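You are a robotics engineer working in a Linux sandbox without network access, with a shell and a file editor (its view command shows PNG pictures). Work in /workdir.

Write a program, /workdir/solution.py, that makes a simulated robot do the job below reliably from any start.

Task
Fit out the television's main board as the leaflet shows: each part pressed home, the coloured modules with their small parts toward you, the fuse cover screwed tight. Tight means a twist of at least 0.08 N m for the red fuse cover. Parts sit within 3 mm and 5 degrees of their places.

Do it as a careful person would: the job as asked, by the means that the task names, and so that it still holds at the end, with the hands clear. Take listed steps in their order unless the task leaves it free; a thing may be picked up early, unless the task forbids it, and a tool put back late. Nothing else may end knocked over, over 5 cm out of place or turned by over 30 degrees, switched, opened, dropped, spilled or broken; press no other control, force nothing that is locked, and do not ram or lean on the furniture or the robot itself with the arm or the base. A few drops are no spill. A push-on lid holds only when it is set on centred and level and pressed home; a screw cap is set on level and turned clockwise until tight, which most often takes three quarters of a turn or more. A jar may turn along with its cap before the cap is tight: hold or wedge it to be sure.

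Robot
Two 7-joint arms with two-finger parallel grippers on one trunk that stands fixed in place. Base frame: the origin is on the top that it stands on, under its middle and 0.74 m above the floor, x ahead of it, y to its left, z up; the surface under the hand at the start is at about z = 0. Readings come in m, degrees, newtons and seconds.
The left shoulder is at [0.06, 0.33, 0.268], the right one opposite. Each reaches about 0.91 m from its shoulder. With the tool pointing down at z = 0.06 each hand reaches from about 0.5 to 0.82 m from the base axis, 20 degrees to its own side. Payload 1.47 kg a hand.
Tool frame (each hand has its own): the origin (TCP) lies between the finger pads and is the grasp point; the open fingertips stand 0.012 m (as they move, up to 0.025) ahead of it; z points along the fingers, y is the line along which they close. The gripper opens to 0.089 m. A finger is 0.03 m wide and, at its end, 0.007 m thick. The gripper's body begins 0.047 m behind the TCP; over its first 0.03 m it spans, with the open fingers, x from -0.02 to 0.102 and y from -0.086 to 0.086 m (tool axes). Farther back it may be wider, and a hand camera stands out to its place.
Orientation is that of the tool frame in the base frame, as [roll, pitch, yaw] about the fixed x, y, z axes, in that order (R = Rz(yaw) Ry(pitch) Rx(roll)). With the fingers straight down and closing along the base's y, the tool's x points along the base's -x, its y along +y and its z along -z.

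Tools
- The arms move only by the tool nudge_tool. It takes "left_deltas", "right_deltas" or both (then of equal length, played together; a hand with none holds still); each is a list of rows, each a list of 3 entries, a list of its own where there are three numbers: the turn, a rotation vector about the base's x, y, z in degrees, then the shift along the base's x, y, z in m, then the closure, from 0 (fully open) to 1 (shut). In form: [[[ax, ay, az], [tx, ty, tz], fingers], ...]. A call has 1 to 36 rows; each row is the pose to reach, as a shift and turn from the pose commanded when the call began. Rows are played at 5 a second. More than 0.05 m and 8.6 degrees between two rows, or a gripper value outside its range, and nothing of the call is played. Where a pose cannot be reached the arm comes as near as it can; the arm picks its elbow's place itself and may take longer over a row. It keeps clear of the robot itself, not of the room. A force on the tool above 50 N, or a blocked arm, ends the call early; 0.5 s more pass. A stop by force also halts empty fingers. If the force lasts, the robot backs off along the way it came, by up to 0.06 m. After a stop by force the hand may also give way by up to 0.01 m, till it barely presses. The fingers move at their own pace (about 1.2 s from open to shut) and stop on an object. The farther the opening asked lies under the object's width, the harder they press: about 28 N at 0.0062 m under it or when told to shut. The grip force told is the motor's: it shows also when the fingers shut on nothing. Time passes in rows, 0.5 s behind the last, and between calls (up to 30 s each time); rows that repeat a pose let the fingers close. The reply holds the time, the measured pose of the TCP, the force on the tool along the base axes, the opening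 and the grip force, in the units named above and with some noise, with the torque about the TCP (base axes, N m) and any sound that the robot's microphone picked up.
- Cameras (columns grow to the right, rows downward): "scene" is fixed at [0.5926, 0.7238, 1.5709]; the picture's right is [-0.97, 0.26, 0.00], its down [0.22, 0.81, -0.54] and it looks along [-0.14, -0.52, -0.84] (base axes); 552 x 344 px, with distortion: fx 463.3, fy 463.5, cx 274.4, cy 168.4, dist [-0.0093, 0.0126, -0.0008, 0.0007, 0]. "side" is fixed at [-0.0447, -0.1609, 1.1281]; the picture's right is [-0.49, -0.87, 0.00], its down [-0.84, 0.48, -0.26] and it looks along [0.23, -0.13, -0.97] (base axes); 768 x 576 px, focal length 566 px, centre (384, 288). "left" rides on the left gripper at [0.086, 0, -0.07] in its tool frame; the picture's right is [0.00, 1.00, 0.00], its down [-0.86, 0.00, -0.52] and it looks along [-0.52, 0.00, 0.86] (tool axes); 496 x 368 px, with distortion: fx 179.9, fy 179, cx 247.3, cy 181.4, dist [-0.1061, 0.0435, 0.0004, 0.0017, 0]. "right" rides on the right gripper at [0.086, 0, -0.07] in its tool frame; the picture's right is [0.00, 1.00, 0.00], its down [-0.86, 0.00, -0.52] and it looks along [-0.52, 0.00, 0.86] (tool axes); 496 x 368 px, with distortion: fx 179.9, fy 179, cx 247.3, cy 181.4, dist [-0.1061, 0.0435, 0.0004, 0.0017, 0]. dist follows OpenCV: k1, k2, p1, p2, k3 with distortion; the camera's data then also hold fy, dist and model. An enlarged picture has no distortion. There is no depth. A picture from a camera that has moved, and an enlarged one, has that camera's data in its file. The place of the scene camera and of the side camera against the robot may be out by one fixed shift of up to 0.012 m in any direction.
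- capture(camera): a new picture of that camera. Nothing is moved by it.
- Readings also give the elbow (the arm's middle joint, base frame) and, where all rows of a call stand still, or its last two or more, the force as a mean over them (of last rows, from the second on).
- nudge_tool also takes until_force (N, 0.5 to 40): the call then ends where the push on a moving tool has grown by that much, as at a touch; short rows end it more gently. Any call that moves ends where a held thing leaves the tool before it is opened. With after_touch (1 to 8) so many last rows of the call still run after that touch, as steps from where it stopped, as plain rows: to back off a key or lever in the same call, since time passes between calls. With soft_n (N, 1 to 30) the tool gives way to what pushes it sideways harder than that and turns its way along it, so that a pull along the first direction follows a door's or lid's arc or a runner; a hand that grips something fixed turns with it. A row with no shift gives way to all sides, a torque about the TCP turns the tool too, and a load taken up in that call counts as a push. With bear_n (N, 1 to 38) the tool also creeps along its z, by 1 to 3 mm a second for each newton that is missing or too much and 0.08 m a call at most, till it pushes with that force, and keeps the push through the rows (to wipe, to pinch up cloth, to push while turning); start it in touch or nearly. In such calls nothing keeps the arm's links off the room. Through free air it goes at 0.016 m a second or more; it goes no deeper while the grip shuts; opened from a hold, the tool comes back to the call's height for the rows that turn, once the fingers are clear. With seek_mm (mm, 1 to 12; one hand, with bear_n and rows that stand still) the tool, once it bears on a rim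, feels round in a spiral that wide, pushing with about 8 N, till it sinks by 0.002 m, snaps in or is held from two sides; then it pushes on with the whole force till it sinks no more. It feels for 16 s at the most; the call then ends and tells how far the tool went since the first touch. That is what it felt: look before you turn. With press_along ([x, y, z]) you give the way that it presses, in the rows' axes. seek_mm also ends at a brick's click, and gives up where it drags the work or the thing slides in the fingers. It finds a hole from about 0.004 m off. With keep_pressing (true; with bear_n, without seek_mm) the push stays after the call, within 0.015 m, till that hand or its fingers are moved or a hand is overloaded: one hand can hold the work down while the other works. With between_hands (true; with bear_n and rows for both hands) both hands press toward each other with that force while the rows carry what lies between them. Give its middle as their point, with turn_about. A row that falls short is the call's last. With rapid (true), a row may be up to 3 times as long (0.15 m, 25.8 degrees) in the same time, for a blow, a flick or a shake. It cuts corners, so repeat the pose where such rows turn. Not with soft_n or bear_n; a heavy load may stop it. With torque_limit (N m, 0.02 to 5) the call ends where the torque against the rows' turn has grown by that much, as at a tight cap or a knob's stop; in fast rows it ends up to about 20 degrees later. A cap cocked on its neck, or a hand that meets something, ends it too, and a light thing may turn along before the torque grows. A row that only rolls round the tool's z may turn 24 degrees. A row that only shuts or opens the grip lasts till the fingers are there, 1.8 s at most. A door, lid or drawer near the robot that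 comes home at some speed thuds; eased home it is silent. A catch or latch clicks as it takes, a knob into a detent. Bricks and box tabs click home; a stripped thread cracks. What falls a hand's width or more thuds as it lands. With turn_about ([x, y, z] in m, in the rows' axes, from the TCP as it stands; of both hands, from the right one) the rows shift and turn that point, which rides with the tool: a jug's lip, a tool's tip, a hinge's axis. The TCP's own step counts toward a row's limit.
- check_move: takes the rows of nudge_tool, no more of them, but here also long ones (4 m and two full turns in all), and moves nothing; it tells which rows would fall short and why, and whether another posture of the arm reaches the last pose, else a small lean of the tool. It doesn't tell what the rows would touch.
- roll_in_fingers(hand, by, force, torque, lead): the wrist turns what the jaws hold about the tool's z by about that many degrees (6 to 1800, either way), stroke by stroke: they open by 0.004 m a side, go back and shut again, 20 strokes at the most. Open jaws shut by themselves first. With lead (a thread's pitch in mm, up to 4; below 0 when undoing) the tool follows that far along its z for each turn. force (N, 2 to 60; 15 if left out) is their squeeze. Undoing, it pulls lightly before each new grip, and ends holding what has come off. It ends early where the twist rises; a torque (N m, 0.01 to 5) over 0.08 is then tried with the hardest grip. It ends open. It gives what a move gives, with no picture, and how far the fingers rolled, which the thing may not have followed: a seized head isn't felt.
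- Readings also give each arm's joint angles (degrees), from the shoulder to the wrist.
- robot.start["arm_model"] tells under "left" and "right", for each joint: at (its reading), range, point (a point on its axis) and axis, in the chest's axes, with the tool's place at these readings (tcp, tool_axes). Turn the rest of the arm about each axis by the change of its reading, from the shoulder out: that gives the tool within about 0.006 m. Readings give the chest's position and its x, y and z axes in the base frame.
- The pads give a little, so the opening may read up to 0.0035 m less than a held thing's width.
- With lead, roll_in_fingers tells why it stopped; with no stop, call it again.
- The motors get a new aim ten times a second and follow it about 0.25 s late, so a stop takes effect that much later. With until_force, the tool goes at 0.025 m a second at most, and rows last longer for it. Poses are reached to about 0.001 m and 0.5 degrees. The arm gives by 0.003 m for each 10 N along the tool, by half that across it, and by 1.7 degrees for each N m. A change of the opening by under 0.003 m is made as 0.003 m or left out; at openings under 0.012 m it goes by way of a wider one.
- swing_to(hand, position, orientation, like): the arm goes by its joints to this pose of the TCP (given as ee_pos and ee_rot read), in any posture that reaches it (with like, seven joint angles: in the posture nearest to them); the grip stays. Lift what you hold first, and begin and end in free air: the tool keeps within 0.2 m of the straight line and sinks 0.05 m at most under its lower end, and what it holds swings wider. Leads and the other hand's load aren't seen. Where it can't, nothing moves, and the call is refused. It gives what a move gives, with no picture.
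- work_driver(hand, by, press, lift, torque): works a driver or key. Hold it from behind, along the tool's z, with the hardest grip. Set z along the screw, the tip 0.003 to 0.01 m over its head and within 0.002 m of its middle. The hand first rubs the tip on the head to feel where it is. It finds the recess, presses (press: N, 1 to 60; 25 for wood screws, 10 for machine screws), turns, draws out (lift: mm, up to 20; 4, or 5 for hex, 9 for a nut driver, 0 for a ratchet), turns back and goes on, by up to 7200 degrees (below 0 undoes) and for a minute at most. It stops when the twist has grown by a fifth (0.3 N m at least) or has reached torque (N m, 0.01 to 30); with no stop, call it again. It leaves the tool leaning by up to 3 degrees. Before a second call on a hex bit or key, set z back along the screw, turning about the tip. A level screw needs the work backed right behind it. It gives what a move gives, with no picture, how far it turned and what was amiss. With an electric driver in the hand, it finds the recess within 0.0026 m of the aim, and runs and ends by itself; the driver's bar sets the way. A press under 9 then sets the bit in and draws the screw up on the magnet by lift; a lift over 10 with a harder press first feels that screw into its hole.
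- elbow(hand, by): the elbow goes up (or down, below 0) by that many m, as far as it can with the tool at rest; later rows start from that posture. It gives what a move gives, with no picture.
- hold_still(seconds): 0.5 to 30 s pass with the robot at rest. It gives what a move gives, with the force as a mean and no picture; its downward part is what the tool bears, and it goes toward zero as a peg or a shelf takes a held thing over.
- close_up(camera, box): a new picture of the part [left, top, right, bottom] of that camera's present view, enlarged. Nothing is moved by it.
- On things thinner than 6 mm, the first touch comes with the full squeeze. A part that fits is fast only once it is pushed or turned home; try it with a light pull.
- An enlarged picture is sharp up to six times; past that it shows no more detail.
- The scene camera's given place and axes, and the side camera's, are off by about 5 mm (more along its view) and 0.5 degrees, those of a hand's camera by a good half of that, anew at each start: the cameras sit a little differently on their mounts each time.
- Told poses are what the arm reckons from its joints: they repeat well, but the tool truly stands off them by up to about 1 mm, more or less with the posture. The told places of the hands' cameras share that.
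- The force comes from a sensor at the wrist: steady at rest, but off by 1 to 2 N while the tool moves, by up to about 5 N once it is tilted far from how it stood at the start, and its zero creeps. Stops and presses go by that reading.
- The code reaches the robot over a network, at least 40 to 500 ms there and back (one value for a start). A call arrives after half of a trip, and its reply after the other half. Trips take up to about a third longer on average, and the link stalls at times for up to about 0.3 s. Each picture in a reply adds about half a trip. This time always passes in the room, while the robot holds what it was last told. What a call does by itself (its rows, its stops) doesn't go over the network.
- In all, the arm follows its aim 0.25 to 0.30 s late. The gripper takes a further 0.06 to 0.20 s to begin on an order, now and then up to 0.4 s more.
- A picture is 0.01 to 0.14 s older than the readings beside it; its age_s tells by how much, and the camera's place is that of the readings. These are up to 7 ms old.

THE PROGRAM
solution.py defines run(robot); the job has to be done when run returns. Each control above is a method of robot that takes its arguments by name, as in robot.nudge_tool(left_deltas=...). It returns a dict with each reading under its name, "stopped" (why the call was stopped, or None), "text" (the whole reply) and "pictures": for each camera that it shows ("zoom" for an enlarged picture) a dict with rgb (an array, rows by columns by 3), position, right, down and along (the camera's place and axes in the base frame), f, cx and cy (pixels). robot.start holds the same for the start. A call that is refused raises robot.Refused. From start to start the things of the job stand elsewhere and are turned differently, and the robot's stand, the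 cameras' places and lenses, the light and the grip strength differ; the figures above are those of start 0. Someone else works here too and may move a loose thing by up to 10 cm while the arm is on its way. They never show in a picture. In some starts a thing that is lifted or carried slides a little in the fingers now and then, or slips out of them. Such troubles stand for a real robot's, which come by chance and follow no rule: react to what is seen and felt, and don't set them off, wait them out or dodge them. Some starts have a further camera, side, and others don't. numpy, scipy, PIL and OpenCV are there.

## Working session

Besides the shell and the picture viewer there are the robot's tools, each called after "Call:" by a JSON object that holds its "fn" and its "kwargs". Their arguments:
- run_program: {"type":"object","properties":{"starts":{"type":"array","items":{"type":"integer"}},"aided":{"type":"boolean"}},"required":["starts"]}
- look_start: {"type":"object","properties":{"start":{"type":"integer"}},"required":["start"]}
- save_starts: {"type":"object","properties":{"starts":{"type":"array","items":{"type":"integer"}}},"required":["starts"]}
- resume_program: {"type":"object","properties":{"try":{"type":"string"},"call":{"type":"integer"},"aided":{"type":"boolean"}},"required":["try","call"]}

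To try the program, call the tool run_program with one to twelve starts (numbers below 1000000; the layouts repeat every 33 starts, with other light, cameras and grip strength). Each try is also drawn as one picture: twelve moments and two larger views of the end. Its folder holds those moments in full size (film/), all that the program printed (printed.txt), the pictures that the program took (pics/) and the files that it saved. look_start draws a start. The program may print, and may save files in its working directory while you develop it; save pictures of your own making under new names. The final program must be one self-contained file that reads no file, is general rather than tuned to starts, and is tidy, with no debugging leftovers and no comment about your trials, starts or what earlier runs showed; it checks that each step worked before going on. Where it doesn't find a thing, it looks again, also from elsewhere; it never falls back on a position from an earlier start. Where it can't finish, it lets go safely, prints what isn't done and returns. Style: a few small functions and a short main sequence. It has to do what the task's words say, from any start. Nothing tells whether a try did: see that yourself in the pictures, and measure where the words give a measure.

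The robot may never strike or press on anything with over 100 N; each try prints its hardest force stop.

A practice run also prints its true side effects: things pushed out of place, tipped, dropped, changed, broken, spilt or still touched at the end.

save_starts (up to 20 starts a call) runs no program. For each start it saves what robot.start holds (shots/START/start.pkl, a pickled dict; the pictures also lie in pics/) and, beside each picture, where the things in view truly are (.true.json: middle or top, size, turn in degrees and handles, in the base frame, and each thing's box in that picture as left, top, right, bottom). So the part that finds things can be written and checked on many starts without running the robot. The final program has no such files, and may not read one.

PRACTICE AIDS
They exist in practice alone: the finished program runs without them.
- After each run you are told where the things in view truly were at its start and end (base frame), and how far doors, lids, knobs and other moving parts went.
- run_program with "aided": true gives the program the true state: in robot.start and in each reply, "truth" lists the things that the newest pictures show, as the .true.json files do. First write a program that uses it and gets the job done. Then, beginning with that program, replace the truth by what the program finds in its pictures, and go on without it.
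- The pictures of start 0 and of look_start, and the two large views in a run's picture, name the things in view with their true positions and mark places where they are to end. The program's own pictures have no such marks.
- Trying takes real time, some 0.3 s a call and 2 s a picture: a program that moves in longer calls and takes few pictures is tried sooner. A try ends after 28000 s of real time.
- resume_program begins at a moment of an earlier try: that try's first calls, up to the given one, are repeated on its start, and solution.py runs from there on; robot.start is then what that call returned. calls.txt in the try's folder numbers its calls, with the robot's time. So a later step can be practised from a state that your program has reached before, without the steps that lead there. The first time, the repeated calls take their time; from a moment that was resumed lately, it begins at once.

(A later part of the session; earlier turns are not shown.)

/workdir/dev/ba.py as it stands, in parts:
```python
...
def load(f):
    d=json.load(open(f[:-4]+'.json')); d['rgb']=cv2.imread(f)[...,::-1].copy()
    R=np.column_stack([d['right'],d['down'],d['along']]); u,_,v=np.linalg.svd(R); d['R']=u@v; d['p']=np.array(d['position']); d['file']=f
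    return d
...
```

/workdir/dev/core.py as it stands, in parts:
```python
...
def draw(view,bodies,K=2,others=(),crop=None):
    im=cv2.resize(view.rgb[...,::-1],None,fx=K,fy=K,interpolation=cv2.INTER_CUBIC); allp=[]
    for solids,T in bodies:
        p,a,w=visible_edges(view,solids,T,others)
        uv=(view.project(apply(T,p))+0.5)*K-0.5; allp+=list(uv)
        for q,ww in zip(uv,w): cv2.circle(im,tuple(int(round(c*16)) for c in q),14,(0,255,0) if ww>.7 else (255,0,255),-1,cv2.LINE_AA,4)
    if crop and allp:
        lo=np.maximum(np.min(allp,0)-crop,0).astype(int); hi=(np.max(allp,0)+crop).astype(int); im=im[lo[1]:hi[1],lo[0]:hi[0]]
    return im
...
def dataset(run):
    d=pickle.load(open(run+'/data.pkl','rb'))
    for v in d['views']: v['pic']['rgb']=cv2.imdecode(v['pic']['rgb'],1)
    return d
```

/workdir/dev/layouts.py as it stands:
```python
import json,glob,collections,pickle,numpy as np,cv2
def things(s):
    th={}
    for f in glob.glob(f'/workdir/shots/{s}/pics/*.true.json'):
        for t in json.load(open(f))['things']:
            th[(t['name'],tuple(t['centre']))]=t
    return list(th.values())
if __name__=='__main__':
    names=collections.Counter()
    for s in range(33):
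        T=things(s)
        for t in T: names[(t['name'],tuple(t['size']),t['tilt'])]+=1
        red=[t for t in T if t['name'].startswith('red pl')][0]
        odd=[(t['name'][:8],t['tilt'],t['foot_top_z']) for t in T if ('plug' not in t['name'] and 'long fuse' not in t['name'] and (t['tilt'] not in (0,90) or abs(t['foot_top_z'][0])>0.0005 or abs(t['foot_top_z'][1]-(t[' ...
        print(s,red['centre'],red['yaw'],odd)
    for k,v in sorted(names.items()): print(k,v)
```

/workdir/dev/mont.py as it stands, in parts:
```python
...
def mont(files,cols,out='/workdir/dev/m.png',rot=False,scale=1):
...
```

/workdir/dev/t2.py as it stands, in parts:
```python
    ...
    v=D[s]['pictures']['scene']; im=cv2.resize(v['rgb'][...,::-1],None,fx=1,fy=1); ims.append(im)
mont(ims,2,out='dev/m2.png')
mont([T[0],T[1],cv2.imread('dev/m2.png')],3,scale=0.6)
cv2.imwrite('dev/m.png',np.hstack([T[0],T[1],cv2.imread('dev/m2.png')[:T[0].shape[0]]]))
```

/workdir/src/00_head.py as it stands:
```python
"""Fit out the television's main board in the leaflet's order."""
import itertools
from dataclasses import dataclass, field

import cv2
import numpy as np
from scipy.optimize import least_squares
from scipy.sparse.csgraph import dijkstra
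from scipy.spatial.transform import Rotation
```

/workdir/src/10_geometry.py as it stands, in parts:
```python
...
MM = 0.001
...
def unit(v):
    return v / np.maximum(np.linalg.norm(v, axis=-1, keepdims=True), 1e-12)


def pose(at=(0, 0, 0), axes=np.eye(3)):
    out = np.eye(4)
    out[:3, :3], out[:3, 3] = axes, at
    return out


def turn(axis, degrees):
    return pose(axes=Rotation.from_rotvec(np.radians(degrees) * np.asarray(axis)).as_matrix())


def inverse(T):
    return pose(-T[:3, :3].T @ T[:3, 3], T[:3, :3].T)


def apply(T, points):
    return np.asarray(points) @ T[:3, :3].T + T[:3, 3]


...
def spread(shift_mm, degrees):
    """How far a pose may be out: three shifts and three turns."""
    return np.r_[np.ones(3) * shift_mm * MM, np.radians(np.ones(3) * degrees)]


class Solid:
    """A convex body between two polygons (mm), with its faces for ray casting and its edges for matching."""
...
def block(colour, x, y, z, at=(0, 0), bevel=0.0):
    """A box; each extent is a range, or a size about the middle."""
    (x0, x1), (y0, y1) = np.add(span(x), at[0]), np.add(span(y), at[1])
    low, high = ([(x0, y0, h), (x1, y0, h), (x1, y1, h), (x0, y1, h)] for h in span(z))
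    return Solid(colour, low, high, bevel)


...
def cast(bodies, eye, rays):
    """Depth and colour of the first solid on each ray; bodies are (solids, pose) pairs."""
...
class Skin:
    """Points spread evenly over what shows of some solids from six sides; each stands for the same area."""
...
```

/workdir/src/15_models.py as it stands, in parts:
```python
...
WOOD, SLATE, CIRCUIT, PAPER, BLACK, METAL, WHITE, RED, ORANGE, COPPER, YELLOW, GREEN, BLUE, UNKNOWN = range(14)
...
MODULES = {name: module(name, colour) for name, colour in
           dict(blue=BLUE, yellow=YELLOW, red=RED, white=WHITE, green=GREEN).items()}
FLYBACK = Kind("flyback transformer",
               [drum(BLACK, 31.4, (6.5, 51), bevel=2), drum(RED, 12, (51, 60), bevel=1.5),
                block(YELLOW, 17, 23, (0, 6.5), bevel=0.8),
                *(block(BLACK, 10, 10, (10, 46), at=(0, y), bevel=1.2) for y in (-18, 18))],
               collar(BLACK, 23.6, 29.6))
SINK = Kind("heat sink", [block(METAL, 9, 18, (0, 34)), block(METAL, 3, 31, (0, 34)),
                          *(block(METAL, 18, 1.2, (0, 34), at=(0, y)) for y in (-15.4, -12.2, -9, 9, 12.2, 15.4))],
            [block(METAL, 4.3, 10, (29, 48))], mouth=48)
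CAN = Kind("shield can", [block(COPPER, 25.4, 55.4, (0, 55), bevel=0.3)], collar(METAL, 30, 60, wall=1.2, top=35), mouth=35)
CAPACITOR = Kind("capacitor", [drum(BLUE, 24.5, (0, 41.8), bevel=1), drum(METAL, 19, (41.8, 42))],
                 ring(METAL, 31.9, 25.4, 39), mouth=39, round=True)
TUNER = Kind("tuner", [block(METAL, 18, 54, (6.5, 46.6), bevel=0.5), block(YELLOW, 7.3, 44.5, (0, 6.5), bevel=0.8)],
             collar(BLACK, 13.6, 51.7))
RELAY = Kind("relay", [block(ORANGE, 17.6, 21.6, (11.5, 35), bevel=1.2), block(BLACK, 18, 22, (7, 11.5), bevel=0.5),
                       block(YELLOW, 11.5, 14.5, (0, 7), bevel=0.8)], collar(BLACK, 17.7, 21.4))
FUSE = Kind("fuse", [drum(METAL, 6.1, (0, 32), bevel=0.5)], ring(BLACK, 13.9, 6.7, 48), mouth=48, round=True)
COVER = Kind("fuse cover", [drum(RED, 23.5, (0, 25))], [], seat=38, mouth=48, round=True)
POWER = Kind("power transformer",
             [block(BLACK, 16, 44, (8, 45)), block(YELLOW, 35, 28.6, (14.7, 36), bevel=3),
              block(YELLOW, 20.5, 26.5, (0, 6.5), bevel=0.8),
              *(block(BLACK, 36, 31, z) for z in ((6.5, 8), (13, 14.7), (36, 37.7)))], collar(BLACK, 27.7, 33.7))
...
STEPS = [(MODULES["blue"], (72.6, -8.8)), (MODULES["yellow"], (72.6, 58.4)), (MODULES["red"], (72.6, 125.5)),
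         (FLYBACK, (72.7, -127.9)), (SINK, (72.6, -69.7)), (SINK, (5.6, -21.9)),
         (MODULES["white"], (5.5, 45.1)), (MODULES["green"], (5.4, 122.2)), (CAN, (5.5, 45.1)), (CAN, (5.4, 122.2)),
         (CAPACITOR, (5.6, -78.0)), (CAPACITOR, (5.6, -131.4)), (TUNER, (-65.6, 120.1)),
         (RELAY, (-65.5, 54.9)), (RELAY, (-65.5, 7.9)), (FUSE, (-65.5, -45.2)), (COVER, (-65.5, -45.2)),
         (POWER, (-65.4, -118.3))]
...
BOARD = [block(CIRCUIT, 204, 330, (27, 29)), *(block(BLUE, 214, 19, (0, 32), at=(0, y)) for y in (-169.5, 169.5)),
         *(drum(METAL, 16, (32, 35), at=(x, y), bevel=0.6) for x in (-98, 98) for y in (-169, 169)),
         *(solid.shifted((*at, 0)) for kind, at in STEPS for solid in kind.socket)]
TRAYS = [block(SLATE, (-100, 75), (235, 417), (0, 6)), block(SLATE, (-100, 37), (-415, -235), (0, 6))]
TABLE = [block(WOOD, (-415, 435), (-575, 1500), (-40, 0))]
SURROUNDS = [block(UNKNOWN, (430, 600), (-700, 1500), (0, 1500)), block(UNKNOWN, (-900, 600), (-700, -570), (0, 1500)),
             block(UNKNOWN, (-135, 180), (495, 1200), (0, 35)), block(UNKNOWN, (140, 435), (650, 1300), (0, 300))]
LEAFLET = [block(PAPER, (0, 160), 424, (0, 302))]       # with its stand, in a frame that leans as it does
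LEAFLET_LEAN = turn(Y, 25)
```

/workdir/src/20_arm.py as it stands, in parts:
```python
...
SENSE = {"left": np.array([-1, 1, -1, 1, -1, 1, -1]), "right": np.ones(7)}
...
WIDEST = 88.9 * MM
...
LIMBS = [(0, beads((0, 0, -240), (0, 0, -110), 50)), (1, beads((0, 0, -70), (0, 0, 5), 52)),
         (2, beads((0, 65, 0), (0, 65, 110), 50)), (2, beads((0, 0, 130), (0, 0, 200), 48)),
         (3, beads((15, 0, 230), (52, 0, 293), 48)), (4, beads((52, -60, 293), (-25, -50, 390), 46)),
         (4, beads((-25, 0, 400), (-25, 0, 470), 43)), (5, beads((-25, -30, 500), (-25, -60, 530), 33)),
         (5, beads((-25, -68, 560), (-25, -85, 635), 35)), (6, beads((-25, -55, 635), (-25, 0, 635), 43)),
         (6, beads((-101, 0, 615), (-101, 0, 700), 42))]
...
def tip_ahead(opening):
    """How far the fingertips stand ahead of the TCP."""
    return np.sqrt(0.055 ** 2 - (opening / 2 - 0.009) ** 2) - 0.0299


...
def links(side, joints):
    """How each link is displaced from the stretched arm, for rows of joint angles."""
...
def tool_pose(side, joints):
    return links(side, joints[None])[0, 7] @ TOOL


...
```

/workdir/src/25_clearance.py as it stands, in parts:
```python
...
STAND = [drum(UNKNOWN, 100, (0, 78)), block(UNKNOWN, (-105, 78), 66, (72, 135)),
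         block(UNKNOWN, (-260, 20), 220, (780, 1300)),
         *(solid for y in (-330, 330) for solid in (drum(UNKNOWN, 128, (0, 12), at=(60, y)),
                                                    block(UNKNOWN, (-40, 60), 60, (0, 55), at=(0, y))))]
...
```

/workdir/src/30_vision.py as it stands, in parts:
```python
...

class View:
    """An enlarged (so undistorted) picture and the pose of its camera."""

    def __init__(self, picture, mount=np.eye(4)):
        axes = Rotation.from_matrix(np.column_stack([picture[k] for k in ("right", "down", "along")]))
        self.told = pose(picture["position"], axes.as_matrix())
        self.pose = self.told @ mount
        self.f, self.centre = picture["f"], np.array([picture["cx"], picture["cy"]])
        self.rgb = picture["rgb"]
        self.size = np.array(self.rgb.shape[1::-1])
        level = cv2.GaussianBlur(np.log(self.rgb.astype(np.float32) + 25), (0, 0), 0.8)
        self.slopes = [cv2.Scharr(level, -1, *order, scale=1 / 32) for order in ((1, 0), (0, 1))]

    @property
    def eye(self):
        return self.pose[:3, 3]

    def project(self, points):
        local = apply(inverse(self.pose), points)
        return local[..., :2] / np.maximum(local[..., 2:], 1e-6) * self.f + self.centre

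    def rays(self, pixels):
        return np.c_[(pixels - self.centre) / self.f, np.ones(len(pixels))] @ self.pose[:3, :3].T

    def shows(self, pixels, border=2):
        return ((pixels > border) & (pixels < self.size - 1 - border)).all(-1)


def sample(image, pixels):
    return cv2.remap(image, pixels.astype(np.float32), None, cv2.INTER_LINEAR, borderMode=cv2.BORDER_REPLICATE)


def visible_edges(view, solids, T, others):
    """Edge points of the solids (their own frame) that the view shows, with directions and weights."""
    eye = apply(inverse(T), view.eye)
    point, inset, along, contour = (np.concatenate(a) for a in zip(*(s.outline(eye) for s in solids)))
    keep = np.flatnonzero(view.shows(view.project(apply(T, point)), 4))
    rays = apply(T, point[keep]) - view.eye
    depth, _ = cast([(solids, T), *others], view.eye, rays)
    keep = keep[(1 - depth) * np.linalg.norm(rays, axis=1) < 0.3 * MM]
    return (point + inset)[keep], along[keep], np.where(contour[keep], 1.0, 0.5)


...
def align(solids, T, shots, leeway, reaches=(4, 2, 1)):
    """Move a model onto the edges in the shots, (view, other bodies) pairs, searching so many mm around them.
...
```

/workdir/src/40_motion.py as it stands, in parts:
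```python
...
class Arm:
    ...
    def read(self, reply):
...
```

```bash
cd /workdir && python3 - <<'E'
p='src/30_vision.py'; s=open(p).read()
a=s.index('class View:'); b=s.index('def sample(')
s=s[:a]+'''class View:
    """An enlarged (so undistorted) picture, the pose of its camera and the robot's limbs that may be in it."""

    def __init__(self, picture, mount=np.eye(4), wood=0.0, limbs=()):
        axes = Rotation.from_matrix(np.column_stack([picture[k] for k in ("right", "down", "along")]))
        self.told = pose(picture["position"], axes.as_matrix())
        self.pose, self.wood, self.limbs = self.told @ mount, wood, list(limbs)
        self.f, self.centre = picture["f"], np.array([picture["cx"], picture["cy"]])
        self.rgb = picture["rgb"].astype(np.float32)
        self.size = np.array(self.rgb.shape[1::-1])

    @property
    def eye(self):
        return self.pose[:3, 3]

    @cached_property
    def slopes(self):
        level = cv2.GaussianBlur(np.log(self.rgb + 25), (0, 0), 0.8)
        return [cv2.Scharr(level, -1, *order, scale=1 / 32) for order in ((1, 0), (0, 1))]

    @cached_property
    def grid(self):
        """The pixels at which colours are judged: the middle of each two by two."""
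        return np.stack(np.meshgrid(*map(np.arange, self.size // 2)), -1).reshape(-1, 2) * 2 + 0.5

    @cached_property
    def tones(self):
        """Brightness, red against green and green against blue on the grid, as logarithms."""
        rgb = sample(self.rgb, self.grid.reshape(self.size[1] // 2, -1, 2)).reshape(-1, 3)
        return np.log(rgb + 10) @ np.array([[1 / 3, 1, 0], [1 / 3, -1, 1], [1 / 3, 0, -1]])

    @cached_property
    def likeness(self):
        """How well each colour suits each point of the grid: 0 for the best one, down to -4."""
        tones, chance = (self.tones - self.wood).astype(np.float32).T, []
        for shades in PALETTE.values():
            chance.append(sum((1 + sum(((tone - mean) / width) ** 2 for tone, mean, width in zip(tones, row, row[3:])) / 7)
                              ** -5 / math.prod(row[3:]) for row in shades) / len(shades))
        like = np.log(np.array(chance) / np.max(chance, 0) + 0.02)
        return np.vstack([like, np.full(len(self.grid), -1.0, np.float32)])

    def project(self, points):
        local = apply(inverse(self.pose), points)
        return local[..., :2] / np.maximum(local[..., 2:], 1e-6) * self.f + self.centre

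    def rays(self, pixels):
        return np.c_[(pixels - self.centre) / self.f, np.ones(len(pixels))] @ self.pose[:3, :3].T

    def shows(self, pixels, border=2):
        return ((pixels > border) & (pixels < self.size - 1 - border)).all(-1)


'''+s[b:]
s=s.replace("cast([(solids, T), *others], view.eye, rays)","cast([(solids, T), *others, *view.limbs], view.eye, rays)")
open(p,'w').write(s)
p='src/00_head.py'; s=open(p).read()
s=s.replace("import itertools\nfrom dataclasses import dataclass, field\n","import itertools\nimport math\nfrom dataclasses import dataclass\nfrom functools import cached_property\n")
open(p,'w').write(s)
E
cat >> src/20_arm.py <<'E'


def casing(balls):
    return block(UNKNOWN, *np.c_[(balls[:, :3] - balls[:, 3:]).min(0), (balls[:, :3] + balls[:, 3:]).max(0)] / MM)


LIMB_SOLIDS = {side: [casing(balls * [1, sense[0], 1, 1]) for _, balls in LIMBS] for side, sense in SENSE.items()}
PALM = block(UNKNOWN, 42, 172, (-160, -47))


def limbs(side, joints, tcp, opening):
    """The arm and its hand as bodies that may hide things."""
    inner, tip = opening / 2 / MM, tip_ahead(opening) / MM
    finger = Solid(UNKNOWN, *([(-16, inner, z), (16, inner, z), (16, inner + thick, z), (-16, inner + thick, z)]
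                              for z, thick in ((tip - 75, 42), (tip + 1, 8))))
    frames = links(side, joints[None])[0]
    return [([finger, PALM], tcp), ([finger], tcp @ turn(Z, 180)),
            *(([solid], frames[link]) for solid, (link, _) in zip(LIMB_SOLIDS[side], LIMBS))]
E
cat > src/16_palette.py <<'E'
# How each colour looks beside the bench's wood: shades of a mean tone (see View.tones) and its three spreads.
PALETTE = {
    WOOD: [(0, 0, 0, .25, .03, .04), (-.5, .08, .08, .3, .05, .06)],
    SLATE: [(-.6, -.18, -.32, .3, .05, .06)],
    CIRCUIT: [(-.2, .25, .35, .3, .1, .15)],
    PAPER: [(.1, -.13, -.22, .3, .04, .05)],
    BLACK: [(-1.3, -.13, -.22, .3, .06, .08)],
    METAL: [(.1, -.15, -.24, .35, .04, .05)],
    WHITE: [(.4, -.13, -.2, .3, .04, .05)],
    RED: [(-.4, .8, -.25, .3, .2, .1)],
    ORANGE: [(-.3, .5, .6, .3, .1, .2)],
    COPPER: [(-.3, .3, .5, .3, .08, .15), (.4, 0, .15, .2, .06, .1)],
    YELLOW: [(0, .05, .8, .35, .08, .25)],
    GREEN: [(-.4, -.8, .15, .3, .2, .1)],
    BLUE: [(-.6, -.55, -.8, .35, .15, .15)],
}
E
cat > src/35_search.py <<'E'
# ---------------------------------------------------------------- finding a thing by its colours

RESTS = [np.eye(4), turn(Y, 90), turn(Y, -90), turn(X, 90), turn(X, 180)]


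class Sight:
    """A view, and the depth and colour that the known bodies have in it."""

    def __init__(self, view, bodies):
        self.view, self.bodies = view, []
        self.rays = view.rays(view.grid)
        self.depth, self.colour = np.full(len(self.rays), 10.0), np.full(len(self.rays), UNKNOWN)
        self.add(view.limbs + bodies)

    def add(self, bodies):
        depth, colour = cast(bodies, self.view.eye, self.rays)
        self.colour, self.depth = np.where(depth < self.depth, colour, self.colour), np.minimum(depth, self.depth)
        self.explained = np.take_along_axis(self.view.likeness, self.colour[None], 0)[0]
        self.bodies += bodies

    def spots(self, points):
        """The grid's index for points given in the camera's axes (x, y, z first), and whether they're in plain view."""
        view, depth = self.view, np.maximum(points[2], 1e-3)
        column, row = (((points[k] / depth * view.f + view.centre[k] + 0.5) / 2).astype(np.int32) for k in (0, 1))
        inside = (column > 0) & (column < view.size[0] // 2) & (row > 0) & (row < view.size[1] // 2)
        index = (row * (view.size[0] // 2) + column) * inside
        return index, inside & (depth < self.depth[index] + 4 * MM)

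    def judge(self, skin, poses):
        """For each pose: how much better than the known bodies the skin explains the view, and its area in view."""
        local = (inverse(self.view.pose) @ poses)[:, :3].astype(np.float32)
        index, seen = self.spots(local.transpose(1, 0, 2) @ np.c_[skin.points, np.ones(len(skin.points))].T.astype(np.float32))
        to_eye = -unit(np.einsum("nij,ni->nj", local[:, :, :3], local[:, :, 3]))
        mirrors = (skin.colours == METAL) & (poses[:, 2, :3] @ skin.normals.T < 0.5)
        weight = np.maximum(to_eye @ skin.normals.T, 0) * (seen & ~mirrors) * skin.area / MM ** 2
        return (weight * (self.view.likeness[skin.colours, index] - self.explained[index])).sum(1), weight.sum(1)


def gain(skin, poses, sights):
    return sum(sight.judge(skin, poses)[0] for sight in sights)


def climb(skin, poses, sights, leeway, rng, keeps=(32, 20, 14, 10, 8, 8, 6, 6)):
    """Shake the best of the poses, ever more gently, toward the colours in the sights; the best come first."""
    scores, middle = gain(skin, poses, sights), skin.points.mean(0)
    for stage, keep in enumerate(keeps):
        order = np.argsort(-scores)[:keep]
        steps = rng.normal(size=(len(order), 14, 6)) * leeway * 0.78 ** stage
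        steps[:, 0] = 0
        turns = Rotation.from_rotvec(steps[..., 3:].reshape(-1, 3)).as_matrix()
        trials = np.repeat(poses[order], 14, axis=0)
        arms = trials[:, :3, :3] @ middle
        trials[:, :3, 3] += steps[..., :3].reshape(-1, 3) + arms - np.einsum("nij,nj->ni", turns, arms)
        trials[:, :3, :3] = turns @ trials[:, :3, :3]
        scores = gain(skin, trials, sights).reshape(-1, 14)
        poses, scores = trials[scores.argmax(1) + 14 * np.arange(len(order))], scores.max(1)
    order = np.argsort(-scores)
    return poses[order], scores[order]


def resting(kind, foot, rests=RESTS):
    """The ways in which a part may rest over a point of the floor."""
    poses = []
    for rest in rests:
        lift = -apply(rest, kind.skin.points - kind.middle)[:, 2].min()
        poses += [pose(foot + lift * Z) @ heading @ rest @ pose(-kind.middle) for heading in HEADINGS]
    return np.array(poses)


HEADINGS = [turn(Z, yaw) for yaw in range(0, 360, 15)]


def hot_spots(kind, floor, sights, count):
    """The points of the floor over which the sights show most of the part's colours."""
    size, heat = 2 * np.prod(kind.half) ** (1 / 3), np.zeros(len(floor))
    colours = [c for c in range(UNKNOWN) if np.mean(kind.skin.colours == c) > 0.15]
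    for sight in sights:
        view = sight.view
        width = max(2, round(0.4 * size * view.f / np.median(sight.depth)))
        better = cv2.blur((view.likeness[colours].max(0) - sight.explained).reshape(view.size[1] // 2, -1), (width, width))
        index, seen = sight.spots(apply(inverse(view.pose), floor + 0.6 * size * Z).T)
        heat += seen * np.maximum(better.ravel()[index], -0.3)
    found = []
    while len(found) < count and heat.max() > 0.3:
        found.append(floor[heat.argmax()])
        heat[np.linalg.norm(floor - found[-1], axis=1) < 30 * MM] = 0
    return found
E
cat > dev/label1.py <<'E'
from core import *
from layouts import things
C=pickle.load(open('dev/cal13.pkl','rb'))
NAMES={'blue p':MODULES['blue'],'green ':MODULES['green'],'red pl':MODULES['red'],'white ':MODULES['white'],'yellow':MODULES['yellow'],'copper':CAN,'flybac':FLYBACK,'heat s':SINK,'long f':FUSE,'orange':RELAY,'power ':POWER,'smooth':CAPACITOR,'tuner ':TUNER}
def load13(s):
    d=dataset(f'runs/013_start{s}'); V=[]; wood={}
    for r in d['views']:
        M,B=C[s][r['side']]
        L=[b for side,q in r['joints'].items() for b in limbs(side,q,r['tcp'] if side==r['side'] else tool_pose(side,q),WIDEST)]
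        v=View(r['pic'],M,0,L); v.tag=r['tag']; v.side=r['side']; v.B=B; V.append(v)
        if v.tag=='wide':
            rays=v.rays(v.grid); P=v.eye-rays*(v.eye[2]/rays[:,2:]); m=(P[:,0]>.1)&(P[:,0]<.55)&(abs(P[:,1])<.55)&(rays[:,2]<0); wood[v.side]=np.median(v.tones[m],0)
        v.wood=wood[v.side]
    T={}
    for t in things(s%33)+d['truth']: T[(t['name'],tuple(np.round(t['centre'],3)))]=t
    return d['B'],V,list(T.values())
def show(v):
    pal=np.array([(120,160,190),(90,70,70),(40,110,170),(220,220,255),(0,0,0),(170,170,170),(255,255,255),(0,0,255),(0,120,255),(30,60,120),(0,255,255),(0,200,0),(255,60,0),(255,0,255)],np.uint8)
    return cv2.resize(pal[v.likeness[:-1].argmax(0)].reshape(184,248,3),None,fx=2,fy=2,interpolation=0)
if __name__=='__main__':
    rng=np.random.default_rng(0); out={}
    for s in C:
        B,V,T=load13(s); fix=[(STAND,np.eye(4)),(TABLE+SURROUNDS+TRAYS+BOARD,B)]
        S=[Sight(v,fix) for v in V if v.tag=='survey']; res=[]; line=''
        for t in T:
            k=NAMES[t['name'][:6]]; c=np.array(t['centre'])
            near=[x for x in S if x.view.shows(x.view.project(c),10)]
            P=resting(k,np.r_[c[:2],0],RESTS[:1] if t['tilt']<30 else RESTS[1:2]); P[:,2,3]+=c[2]-apply(P[0],k.middle)[2]
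            if 'plug' in t['name']: P=P[:1]
            P,sc=climb(k.skin,P,near,spread([1,1,0],[0,0,0 if 'plug' in t['name'] else 6]),rng)
            A,sup=align(k.solids,P[0],[(x.view,fix) for x in near],spread([2,2,1],[3,3,4]),(3,2,1)); res.append((k.name,A))
            line+=' %s %.1f/%.2f'%(t['name'][:3],sc[0]/sum(x.judge(k.skin,P[:1])[1][0]+1e-9 for x in near),sup)
        out[s]=res
        if s<4: print(s,line)
    pickle.dump(out,open('dev/poses13.pkl','wb'))
E
sed -i 's/im=cv2.resize(view.rgb\[...,::-1\],/im=cv2.resize(view.rgb[...,::-1].astype(np.uint8),/' dev/core.py; time python3 dev/label1.py
```

```text
0  lon 2.7/0.72 cop 2.3/0.79 cop 1.6/0.77 red 3.8/0.60 yel 3.8/0.58 blu 3.2/0.62 gre 3.7/0.46 whi 3.5/0.68 tun 2.9/0.78 ora 1.9/0.71 ora 1.3/0.61 fly 3.0/0.66 pow 2.1/0.61 smo 1.8/0.68 smo 1.8/0.65 hea 3.1/0.42
2  lon 2.1/0.75 cop 1.9/0.81 cop 3.3/0.84 red 3.9/0.76 yel 3.9/0.60 blu 2.9/0.50 gre 3.9/0.65 whi 3.7/0.72 tun 2.9/0.66 ora 0.6/0.58 ora -0.3/0.50 fly 1.4/0.31 pow 2.3/0.49 smo 2.1/0.64 smo 2.0/0.57 hea 3.7/0.35
3  cop 1.6/0.74 cop 2.1/0.83 red 3.7/0.58 yel 3.8/0.57 blu 3.6/0.55 gre 3.8/0.42 whi 3.6/0.68 tun 2.9/0.75 ora 1.9/0.68 ora 1.7/0.48 fly 2.8/0.56 pow 2.5/0.39 smo 2.1/0.69 smo 1.9/0.72 hea 3.4/0.46 hea 3.2/0.50
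real	0m17.249s
user	0m30.277s
sys	0m0.236s
```

```bash
cd /workdir && cat >> src/35_search.py <<'E'


def pick_out(wanted, floor, sights, rng):
    """Find the wanted kinds (a list with repeats) over the floor's points, the plainest first: (kind, pose) pairs."""
    candidates, found, wanted = [], [], list(wanted)
    for kind in dict.fromkeys(wanted):
        for foot in hot_spots(kind, floor, sights, wanted.count(kind) + 3):
            near = [sight for sight in sights if sight.view.shows(sight.view.project(foot), -30)]
            poses = climb(kind.skin, resting(kind, foot), near, spread([6, 6, 1], [0, 0, 12]), rng)[0]
            candidates.append((kind, poses, near))
    while candidates:
        verdicts = [sum(np.array(sight.judge(kind.skin, poses)) for sight in near) for kind, poses, near in candidates]
        best = int(np.argmax([scores.max() for scores, _ in verdicts]))
        (kind, poses, near), (scores, areas) = candidates.pop(best), verdicts[best]
        if kind in wanted and scores.max() > 0.6 * areas[scores.argmax()] + 30:
            wanted.remove(kind)
            found.append((kind, poses[scores.argmax()]))
            for sight in near:
                sight.add([(kind.solids, found[-1][1])])
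    return found


def floor_under(bodies, points):
    """The points dropped onto the bodies, and the colour that each lands on."""
    eye = np.array([0.3, -0.1, 100.0])
    rays = points * [1, 1, 0] - eye
    depth, colour = cast(bodies, eye, rays)
    return eye + rays * np.minimum(depth, 2)[:, None], colour


def lattice(xs, ys):
    return np.array([(x, y, 0.0) for x in xs for y in ys])
E
cat > dev/label2.py <<'E'
from label1 import *
INV=[k for k,_ in STEPS]
BS=Skin(BOARD[:3]+TRAYS,1500); LS=Skin([block(PAPER,(0,1),424,(0,302))],400)
def leaflet(B,S,rng):
    P=np.array([B@pose([u,v,0])@LEAFLET_LEAN for u in np.arange(.1,.34,.02) for v in np.arange(-.2,.21,.02)])
    P,sc=climb(LS,P,S,spread([8,8,0],[0,0,3]),rng,keeps=(8,6,4,4,3,3,2,2))
    return P[0]@inverse(LEAFLET_LEAN)
if __name__=='__main__':
    rng=np.random.default_rng(0); out={}; ims=[]
    for s in C:
        B,V,T=load13(s); fix=[(STAND,np.eye(4)),(TABLE+SURROUNDS+TRAYS+BOARD,B)]
        t0=time.time(); L=leaflet(B,[Sight(v,fix) for v in V if v.tag in('wide','bench')],rng); fix.append((LEAFLET,L@LEAFLET_LEAN))
        S=[Sight(v,fix) for v in V if v.tag=='survey']
        F,col=floor_under(fix,apply(B,lattice(np.arange(-.41,.43,.006),np.arange(-.57,.62,.006)))); F=F[(col>=0)&(F[:,2]<.06)]
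        t1=time.time(); found=pick_out(INV,F,S,rng); line=''; used=set()
        for t in T:
            k=NAMES[t['name'][:6]]; ds=[(np.linalg.norm(apply(P,k.middle)-t['centre'])*1e3,i) for i,(kk,P) in enumerate(found) if kk is k]
            d,i=min(ds,default=(999,-1)); tilt=np.degrees(np.arccos(np.clip(found[i][1][2,2],-1,1)))
            if d<15: used.add(i)
            if d>5 or abs(tilt-t['tilt'])>30: line+=' %s %.0fmm %.0f/%d'%(t['name'][:6],d,tilt,t['tilt'])
        print(s,len(found),'%.1f %.1f'%(t1-t0,time.time()-t1),line,'| extra',[(k.name,(P[:2,3]*1e3).round().tolist(),round(P[2,2])) for i,(k,P) in enumerate(found) if i not in used])
        out[s]=(L,[(k.name,P) for k,P in found])
        ims.append(draw([v for v in V if v.tag=='bench'][0],[(k.solids,P) for k,P in found]+[fix[-1]],K=1))
    pickle.dump(out,open('dev/found13.pkl','wb')); mont(ims,4,scale=1)
E
export OMP_NUM_THREADS=1 OPENBLAS_NUM_THREADS=1; time python3 dev/label2.py
```

```text
0 18 0.9 3.8  long f 420mm 90/0 copper 3mm 180/0 copper 3mm 90/0 white  431mm 90/0 tuner  669mm 90/90 orange 5mm 90/90 orange 11mm 0/90 | extra [('white module', [555.0, -241.0], 0), ('tuner', [664.0, -492.0], 0), ('heat sink', [463.0, -347.0], 0), ('fuse cover', [613.0, -544.0], -1), ('fuse', [541.0, -366.0], 0)]
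2 16 0.8 4.6  long f 245mm 90/0 copper 356mm 180/0 copper 346mm 180/0 yellow 8mm 180/0 blue p 999mm 90/0 white  168mm 90/0 tuner  368mm 0/90 orange 538mm 90/90 | extra [('white module', [405.0, 247.0], 0), ('shield can', [427.0, 131.0], 0), ('shield can', [335.0, 197.0], -1), ('heat sink', [405.0, 211.0], 0), ('tuner', [390.0, -93.0], 1), ('fuse cover', [237.0, -29.0], -1), ('fuse', [400.0, -100.0], 0)]
3 18 0.7 3.3  copper 3mm 90/0 copper 2mm 180/0 yellow 6mm 0/0 white  278mm 0/0 tuner  618mm 90/90 orange 9mm 0/90 flybac 5mm 90/90 heat s 294mm 90/90 | extra [('white module', [520.0, -190.0], 1), ('fuse cover', [172.0, -482.0], -1), ('tuner', [559.0, -365.0], 0), ('heat sink', [519.0, -476.0], 0), ('fuse', [530.0, -476.0], 0)]
6 18 0.7 3.8  long f 557mm 90/0 copper 374mm 90/0 copper 3mm 90/0 red pl 4mm 180/0 yellow 7mm 180/0 blue p 5mm 0/0 white  232mm 90/0 orange 11mm 0/90 heat s 164mm 90/90 | extra [('white module', [399.0, 226.0], 0), ('shield can', [388.0, 129.0], 0), ('heat sink', [496.0, -186.0], 0), ('heat sink', [376.0, -87.0], 0), ('fuse cover', [431.0, -259.0], 1), ('fuse', [400.0, 223.0], 0)]
8 17 0.7 3.7  copper 218mm 90/0 copper 2mm 90/0 yellow 6mm 180/0 green  5mm 0/0 white  512mm 90/0 tuner  410mm 0/90 heat s 356mm 90/90 | extra [('white module', [373.0, -281.0], 0), ('heat sink', [372.0, -257.0], 0), ('tuner', [593.0, -249.0], 1), ('fuse cover', [94.0, -445.0], -1), ('fuse', [577.0, -102.0], 0)]
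9 17 0.8 3.5  long f 662mm 90/0 copper 5mm 90/0 copper 128mm 90/0 red pl 8mm 180/0 yellow 7mm 180/0 white  392mm 90/0 orange 130mm 90/90 power  999mm 180/90 | extra [('shield can', [286.0, 170.0], 0), ('white module', [490.0, 153.0], 0), ('heat sink', [71.0, -140.0], 0), ('fuse cover', [384.0, -7.0], -1), ('fuse', [494.0, 271.0], 0), ('relay', [377.0, -298.0], -1)]
15 17 0.8 3.9  long f 999mm 90/0 copper 358mm 90/0 copper 386mm 90/0 yellow 5mm 180/0 white  233mm 90/0 tuner  459mm 90/0 orange 10mm 0/90 orange 263mm 0/90 smooth 10mm 180/90 | extra [('shield can', [428.0, 132.0], 0), ('white module', [397.0, 225.0], 0), ('shield can', [354.0, 178.0], 0), ('heat sink', [523.0, 125.0], 0), ('fuse cover', [454.0, -204.0], 1), ('tuner', [417.0, -119.0], 0), ('relay', [516.0, -86.0], 0)]
18 17 0.8 4.1  long f 554mm 90/0 copper 143mm 180/0 copper 5mm 180/0 yellow 5mm 180/0 white  238mm 90/0 orange 5mm 90/90 orange 259mm 90/90 power  5mm 90/90 | extra [('white module', [402.0, 221.0], 0), ('shield can', [430.0, 127.0], 0), ('heat sink', [384.0, -103.0], 0), ('fuse cover', [602.0, -396.0], -1), ('fuse', [403.0, 220.0], 0)]
21 17 0.7 4.0  copper 3mm 180/0 copper 3mm 90/0 white  431mm 90/0 tuner  5mm 90/96 orange 276mm 90/90 heat s 447mm 90/90 | extra [('white module', [592.0, -201.0], 0), ('fuse cover', [432.0, -474.0], 1), ('heat sink', [569.0, -338.0], 0), ('fuse', [384.0, -330.0], 0)]
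24 16 0.7 4.6  long f 240mm 90/0 copper 4mm 180/0 copper 118mm 180/0 yellow 7mm 180/0 white  234mm 90/0 tuner  999mm 90/90 orange 6mm 0/104 orange 293mm 0/90 | extra [('white module', [397.0, 224.0], 0), ('shield can', [424.0, 170.0], 0), ('fuse cover', [507.0, -44.0], -1), ('heat sink', [372.0, -108.0], 0), ('fuse', [345.0, -98.0], 0)]
25 18 0.7 3.3  long f 556mm 90/0 copper 436mm 0/0 yellow 7mm 180/0 white  235mm 90/0 tuner  338mm 90/90 smooth 11mm 180/90 | extra [('white module', [402.0, 224.0], 0), ('shield can', [424.0, 172.0], 0), ('tuner', [613.0, 190.0], 0), ('fuse cover', [458.0, -210.0], -1), ('heat sink', [383.0, -109.0], 0), ('fuse', [403.0, 222.0], 0)]
27 18 0.7 4.1  long f 244mm 90/0 copper 7mm 90/0 copper 113mm 90/0 yellow 5mm 180/0 blue p 11mm 180/0 white  234mm 90/0 orange 8mm 0/90 | extra [('white module', [400.0, 225.0], 0), ('shield can', [430.0, 133.0], 0), ('heat sink', [530.0, -116.0], 0), ('fuse cover', [547.0, -297.0], -1), ('fuse', [396.0, -99.0], 0)]
real	0m59.744s
user	0m59.214s
sys	0m0.496s
```

```bash
cd /workdir && cat > dev/fit_palette.py <<'E'
from label1 import *
KIND={k.name:k for k,_ in STEPS}
poses=pickle.load(open('dev/poses13.pkl','rb')); found=pickle.load(open('dev/found13.pkl','rb'))
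rng=np.random.default_rng(0); data={c:[] for c in range(13)}
for s in C:
    B,V,T=load13(s); L,F=found[s]
    parts=[(KIND[n].solids,P) for n,P in poses[s]]+[(COVER.solids,P) for n,P in F if n=='fuse cover']
    for v in V:
        if v.tag=='wide': continue
        S=Sight(v,[(STAND,np.eye(4)),(TABLE+SURROUNDS+TRAYS+BOARD,v.B),(LEAFLET,L@LEAFLET_LEAN)]+parts)
        col=S.colour.reshape(184,248); P=(S.rays*S.depth[:,None]).reshape(184,248,3)
        n=unit(np.cross(np.gradient(P,axis=0),np.gradient(P,axis=1))); t=(v.tones-v.wood).reshape(184,248,3)
        for c in range(13):
            m=cv2.erode((col==c).astype(np.uint8),np.ones((7,7) if c in(WOOD,PAPER,CIRCUIT) else (3,3) if c==SLATE else (2,2),np.uint8))>0
            if c not in (WOOD,PAPER,CIRCUIT,SLATE): m=cv2.erode((col==c).astype(np.uint8),cv2.getStructuringElement(cv2.MORPH_CROSS,(3,3)))>0
            if c==METAL: m&=abs(n[...,2])>.7
            x=t[m]; k=int(min(len(x),400,len(x)*.5)); data[c].append(x[rng.permutation(len(x))[:k]])
data={c:np.vstack(x) for c,x in data.items()}; pickle.dump(data,open('dev/tones.pkl','wb'))
im=[]
for c,x in data.items():
    t=np.zeros((300,600,3),np.uint8)
    for (i,j,ox,sx,sy,cx,cy) in ((1,2,0,110,90,130,170),(0,2,300,90,90,190,170)):
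        H=np.histogram2d(cy-x[:,j]*sy,cx+x[:,i]*sx,bins=(300,300),range=((0,300),(0,300)))[0]; t[:,ox:ox+300]=cv2.applyColorMap((np.log1p(H)/np.log1p(H.max())*255).astype(np.uint8),cv2.COLORMAP_INFERNO)
        cv2.line(t,(ox+cx,0),(ox+cx,300),(90,90,90)); cv2.line(t,(ox,cy),(ox+300,cy),(90,90,90))
    cv2.putText(t,'WOOD SLATE CIRCUIT PAPER BLACK METAL WHITE RED ORANGE COPPER YELLOW GREEN BLUE'.split()[c]+' %d'%len(x),(5,20),0,.6,(255,255,255),1); im.append(t)
cv2.imwrite('dev/m2.png',cv2.resize(cv2.imread('dev/m.png'),None,fx=.8,fy=.8,interpolation=cv2.INTER_AREA)); mont(im,4,scale=.7)
E
export OMP_NUM_THREADS=1 OPENBLAS_NUM_THREADS=1; time python3 dev/fit_palette.py
```

```text
real	0m21.436s
user	0m21.131s
sys	0m0.308s
```

View /workdir/dev/m.png

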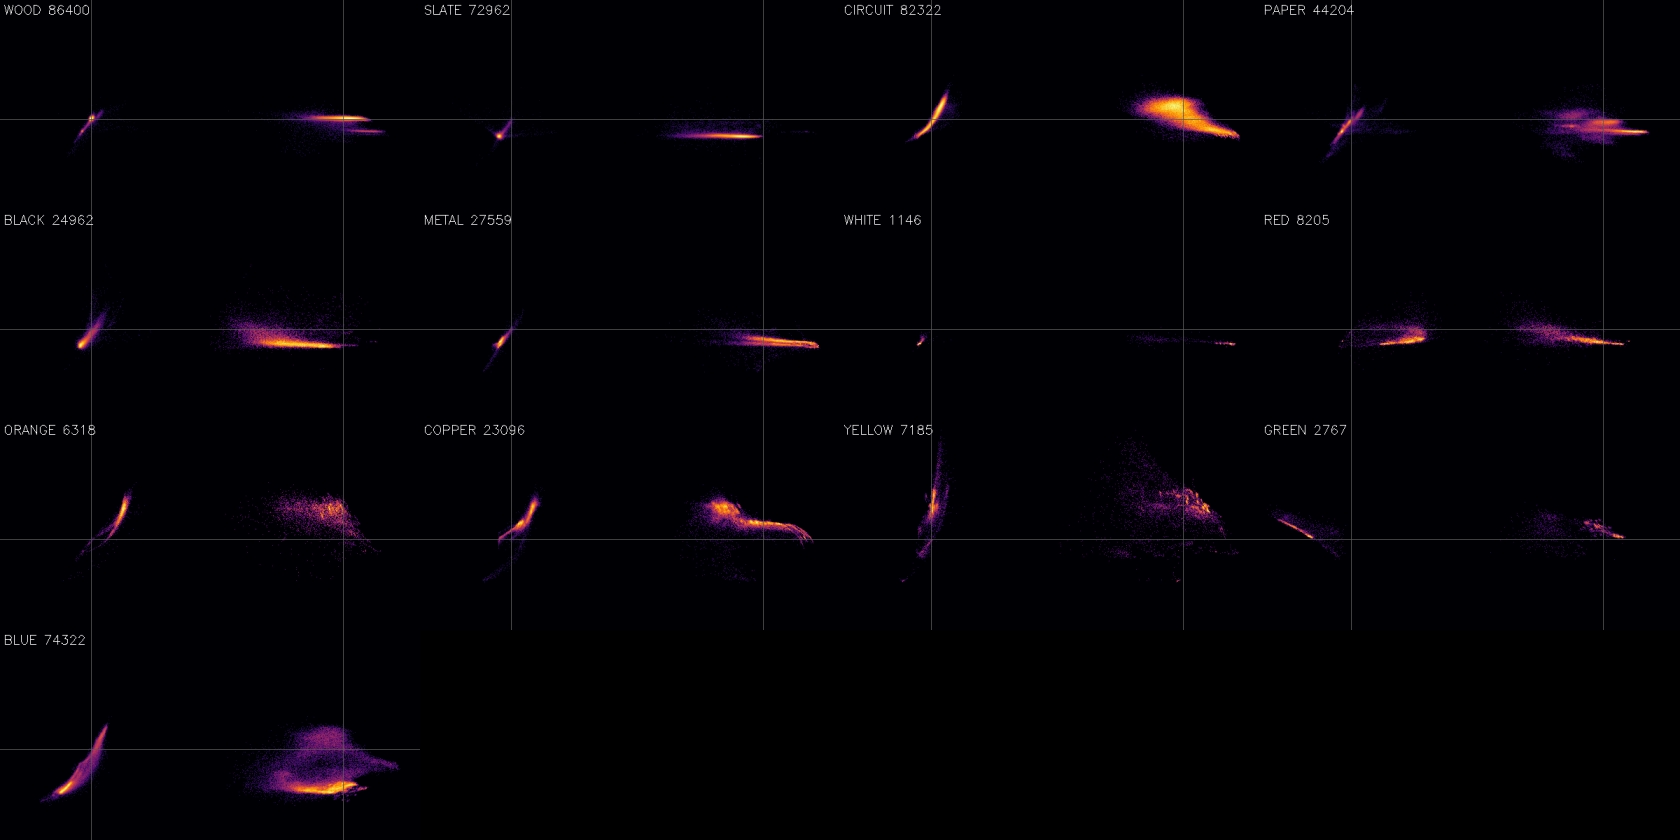

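View /workdir/dev/m2.png

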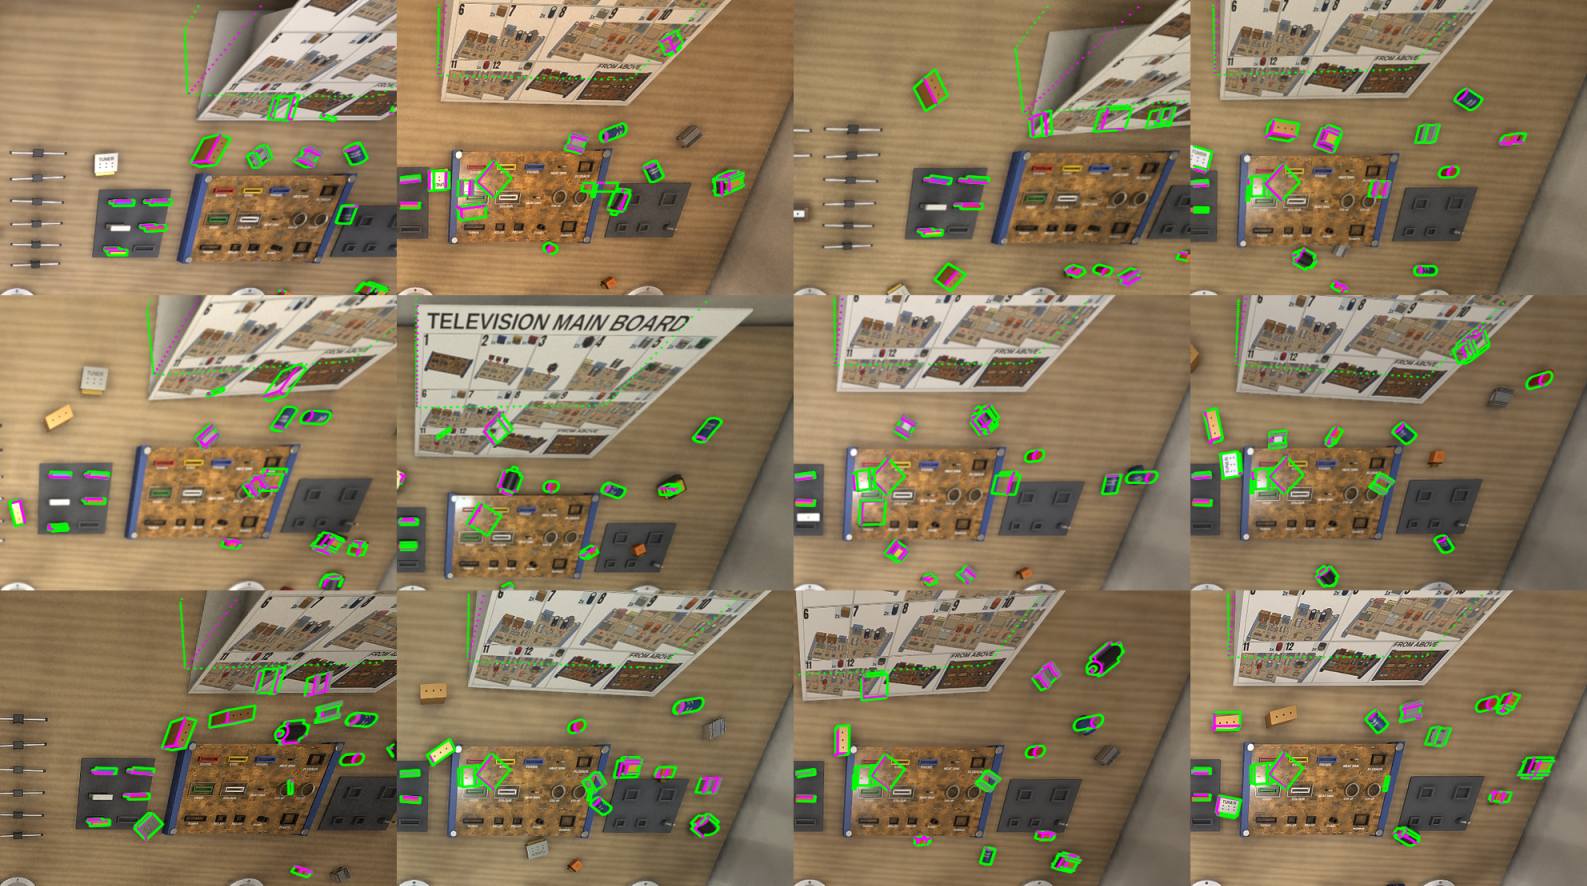

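```bash
cd /workdir && cat > dev/t7.py <<'E'
from label1 import *
ims=[]
for s,ids in ((25,(0,2,5)),(27,(1,4,7))):
    B,V,T=load13(s); V=[v for v in V if v.tag=='board']
    for i in ids: ims.append(draw(V[i],[(BOARD+TRAYS,V[i].B)]))
mont(ims,3,scale=.64)
E
python3 dev/t7.py
```

```text
(no output)
```

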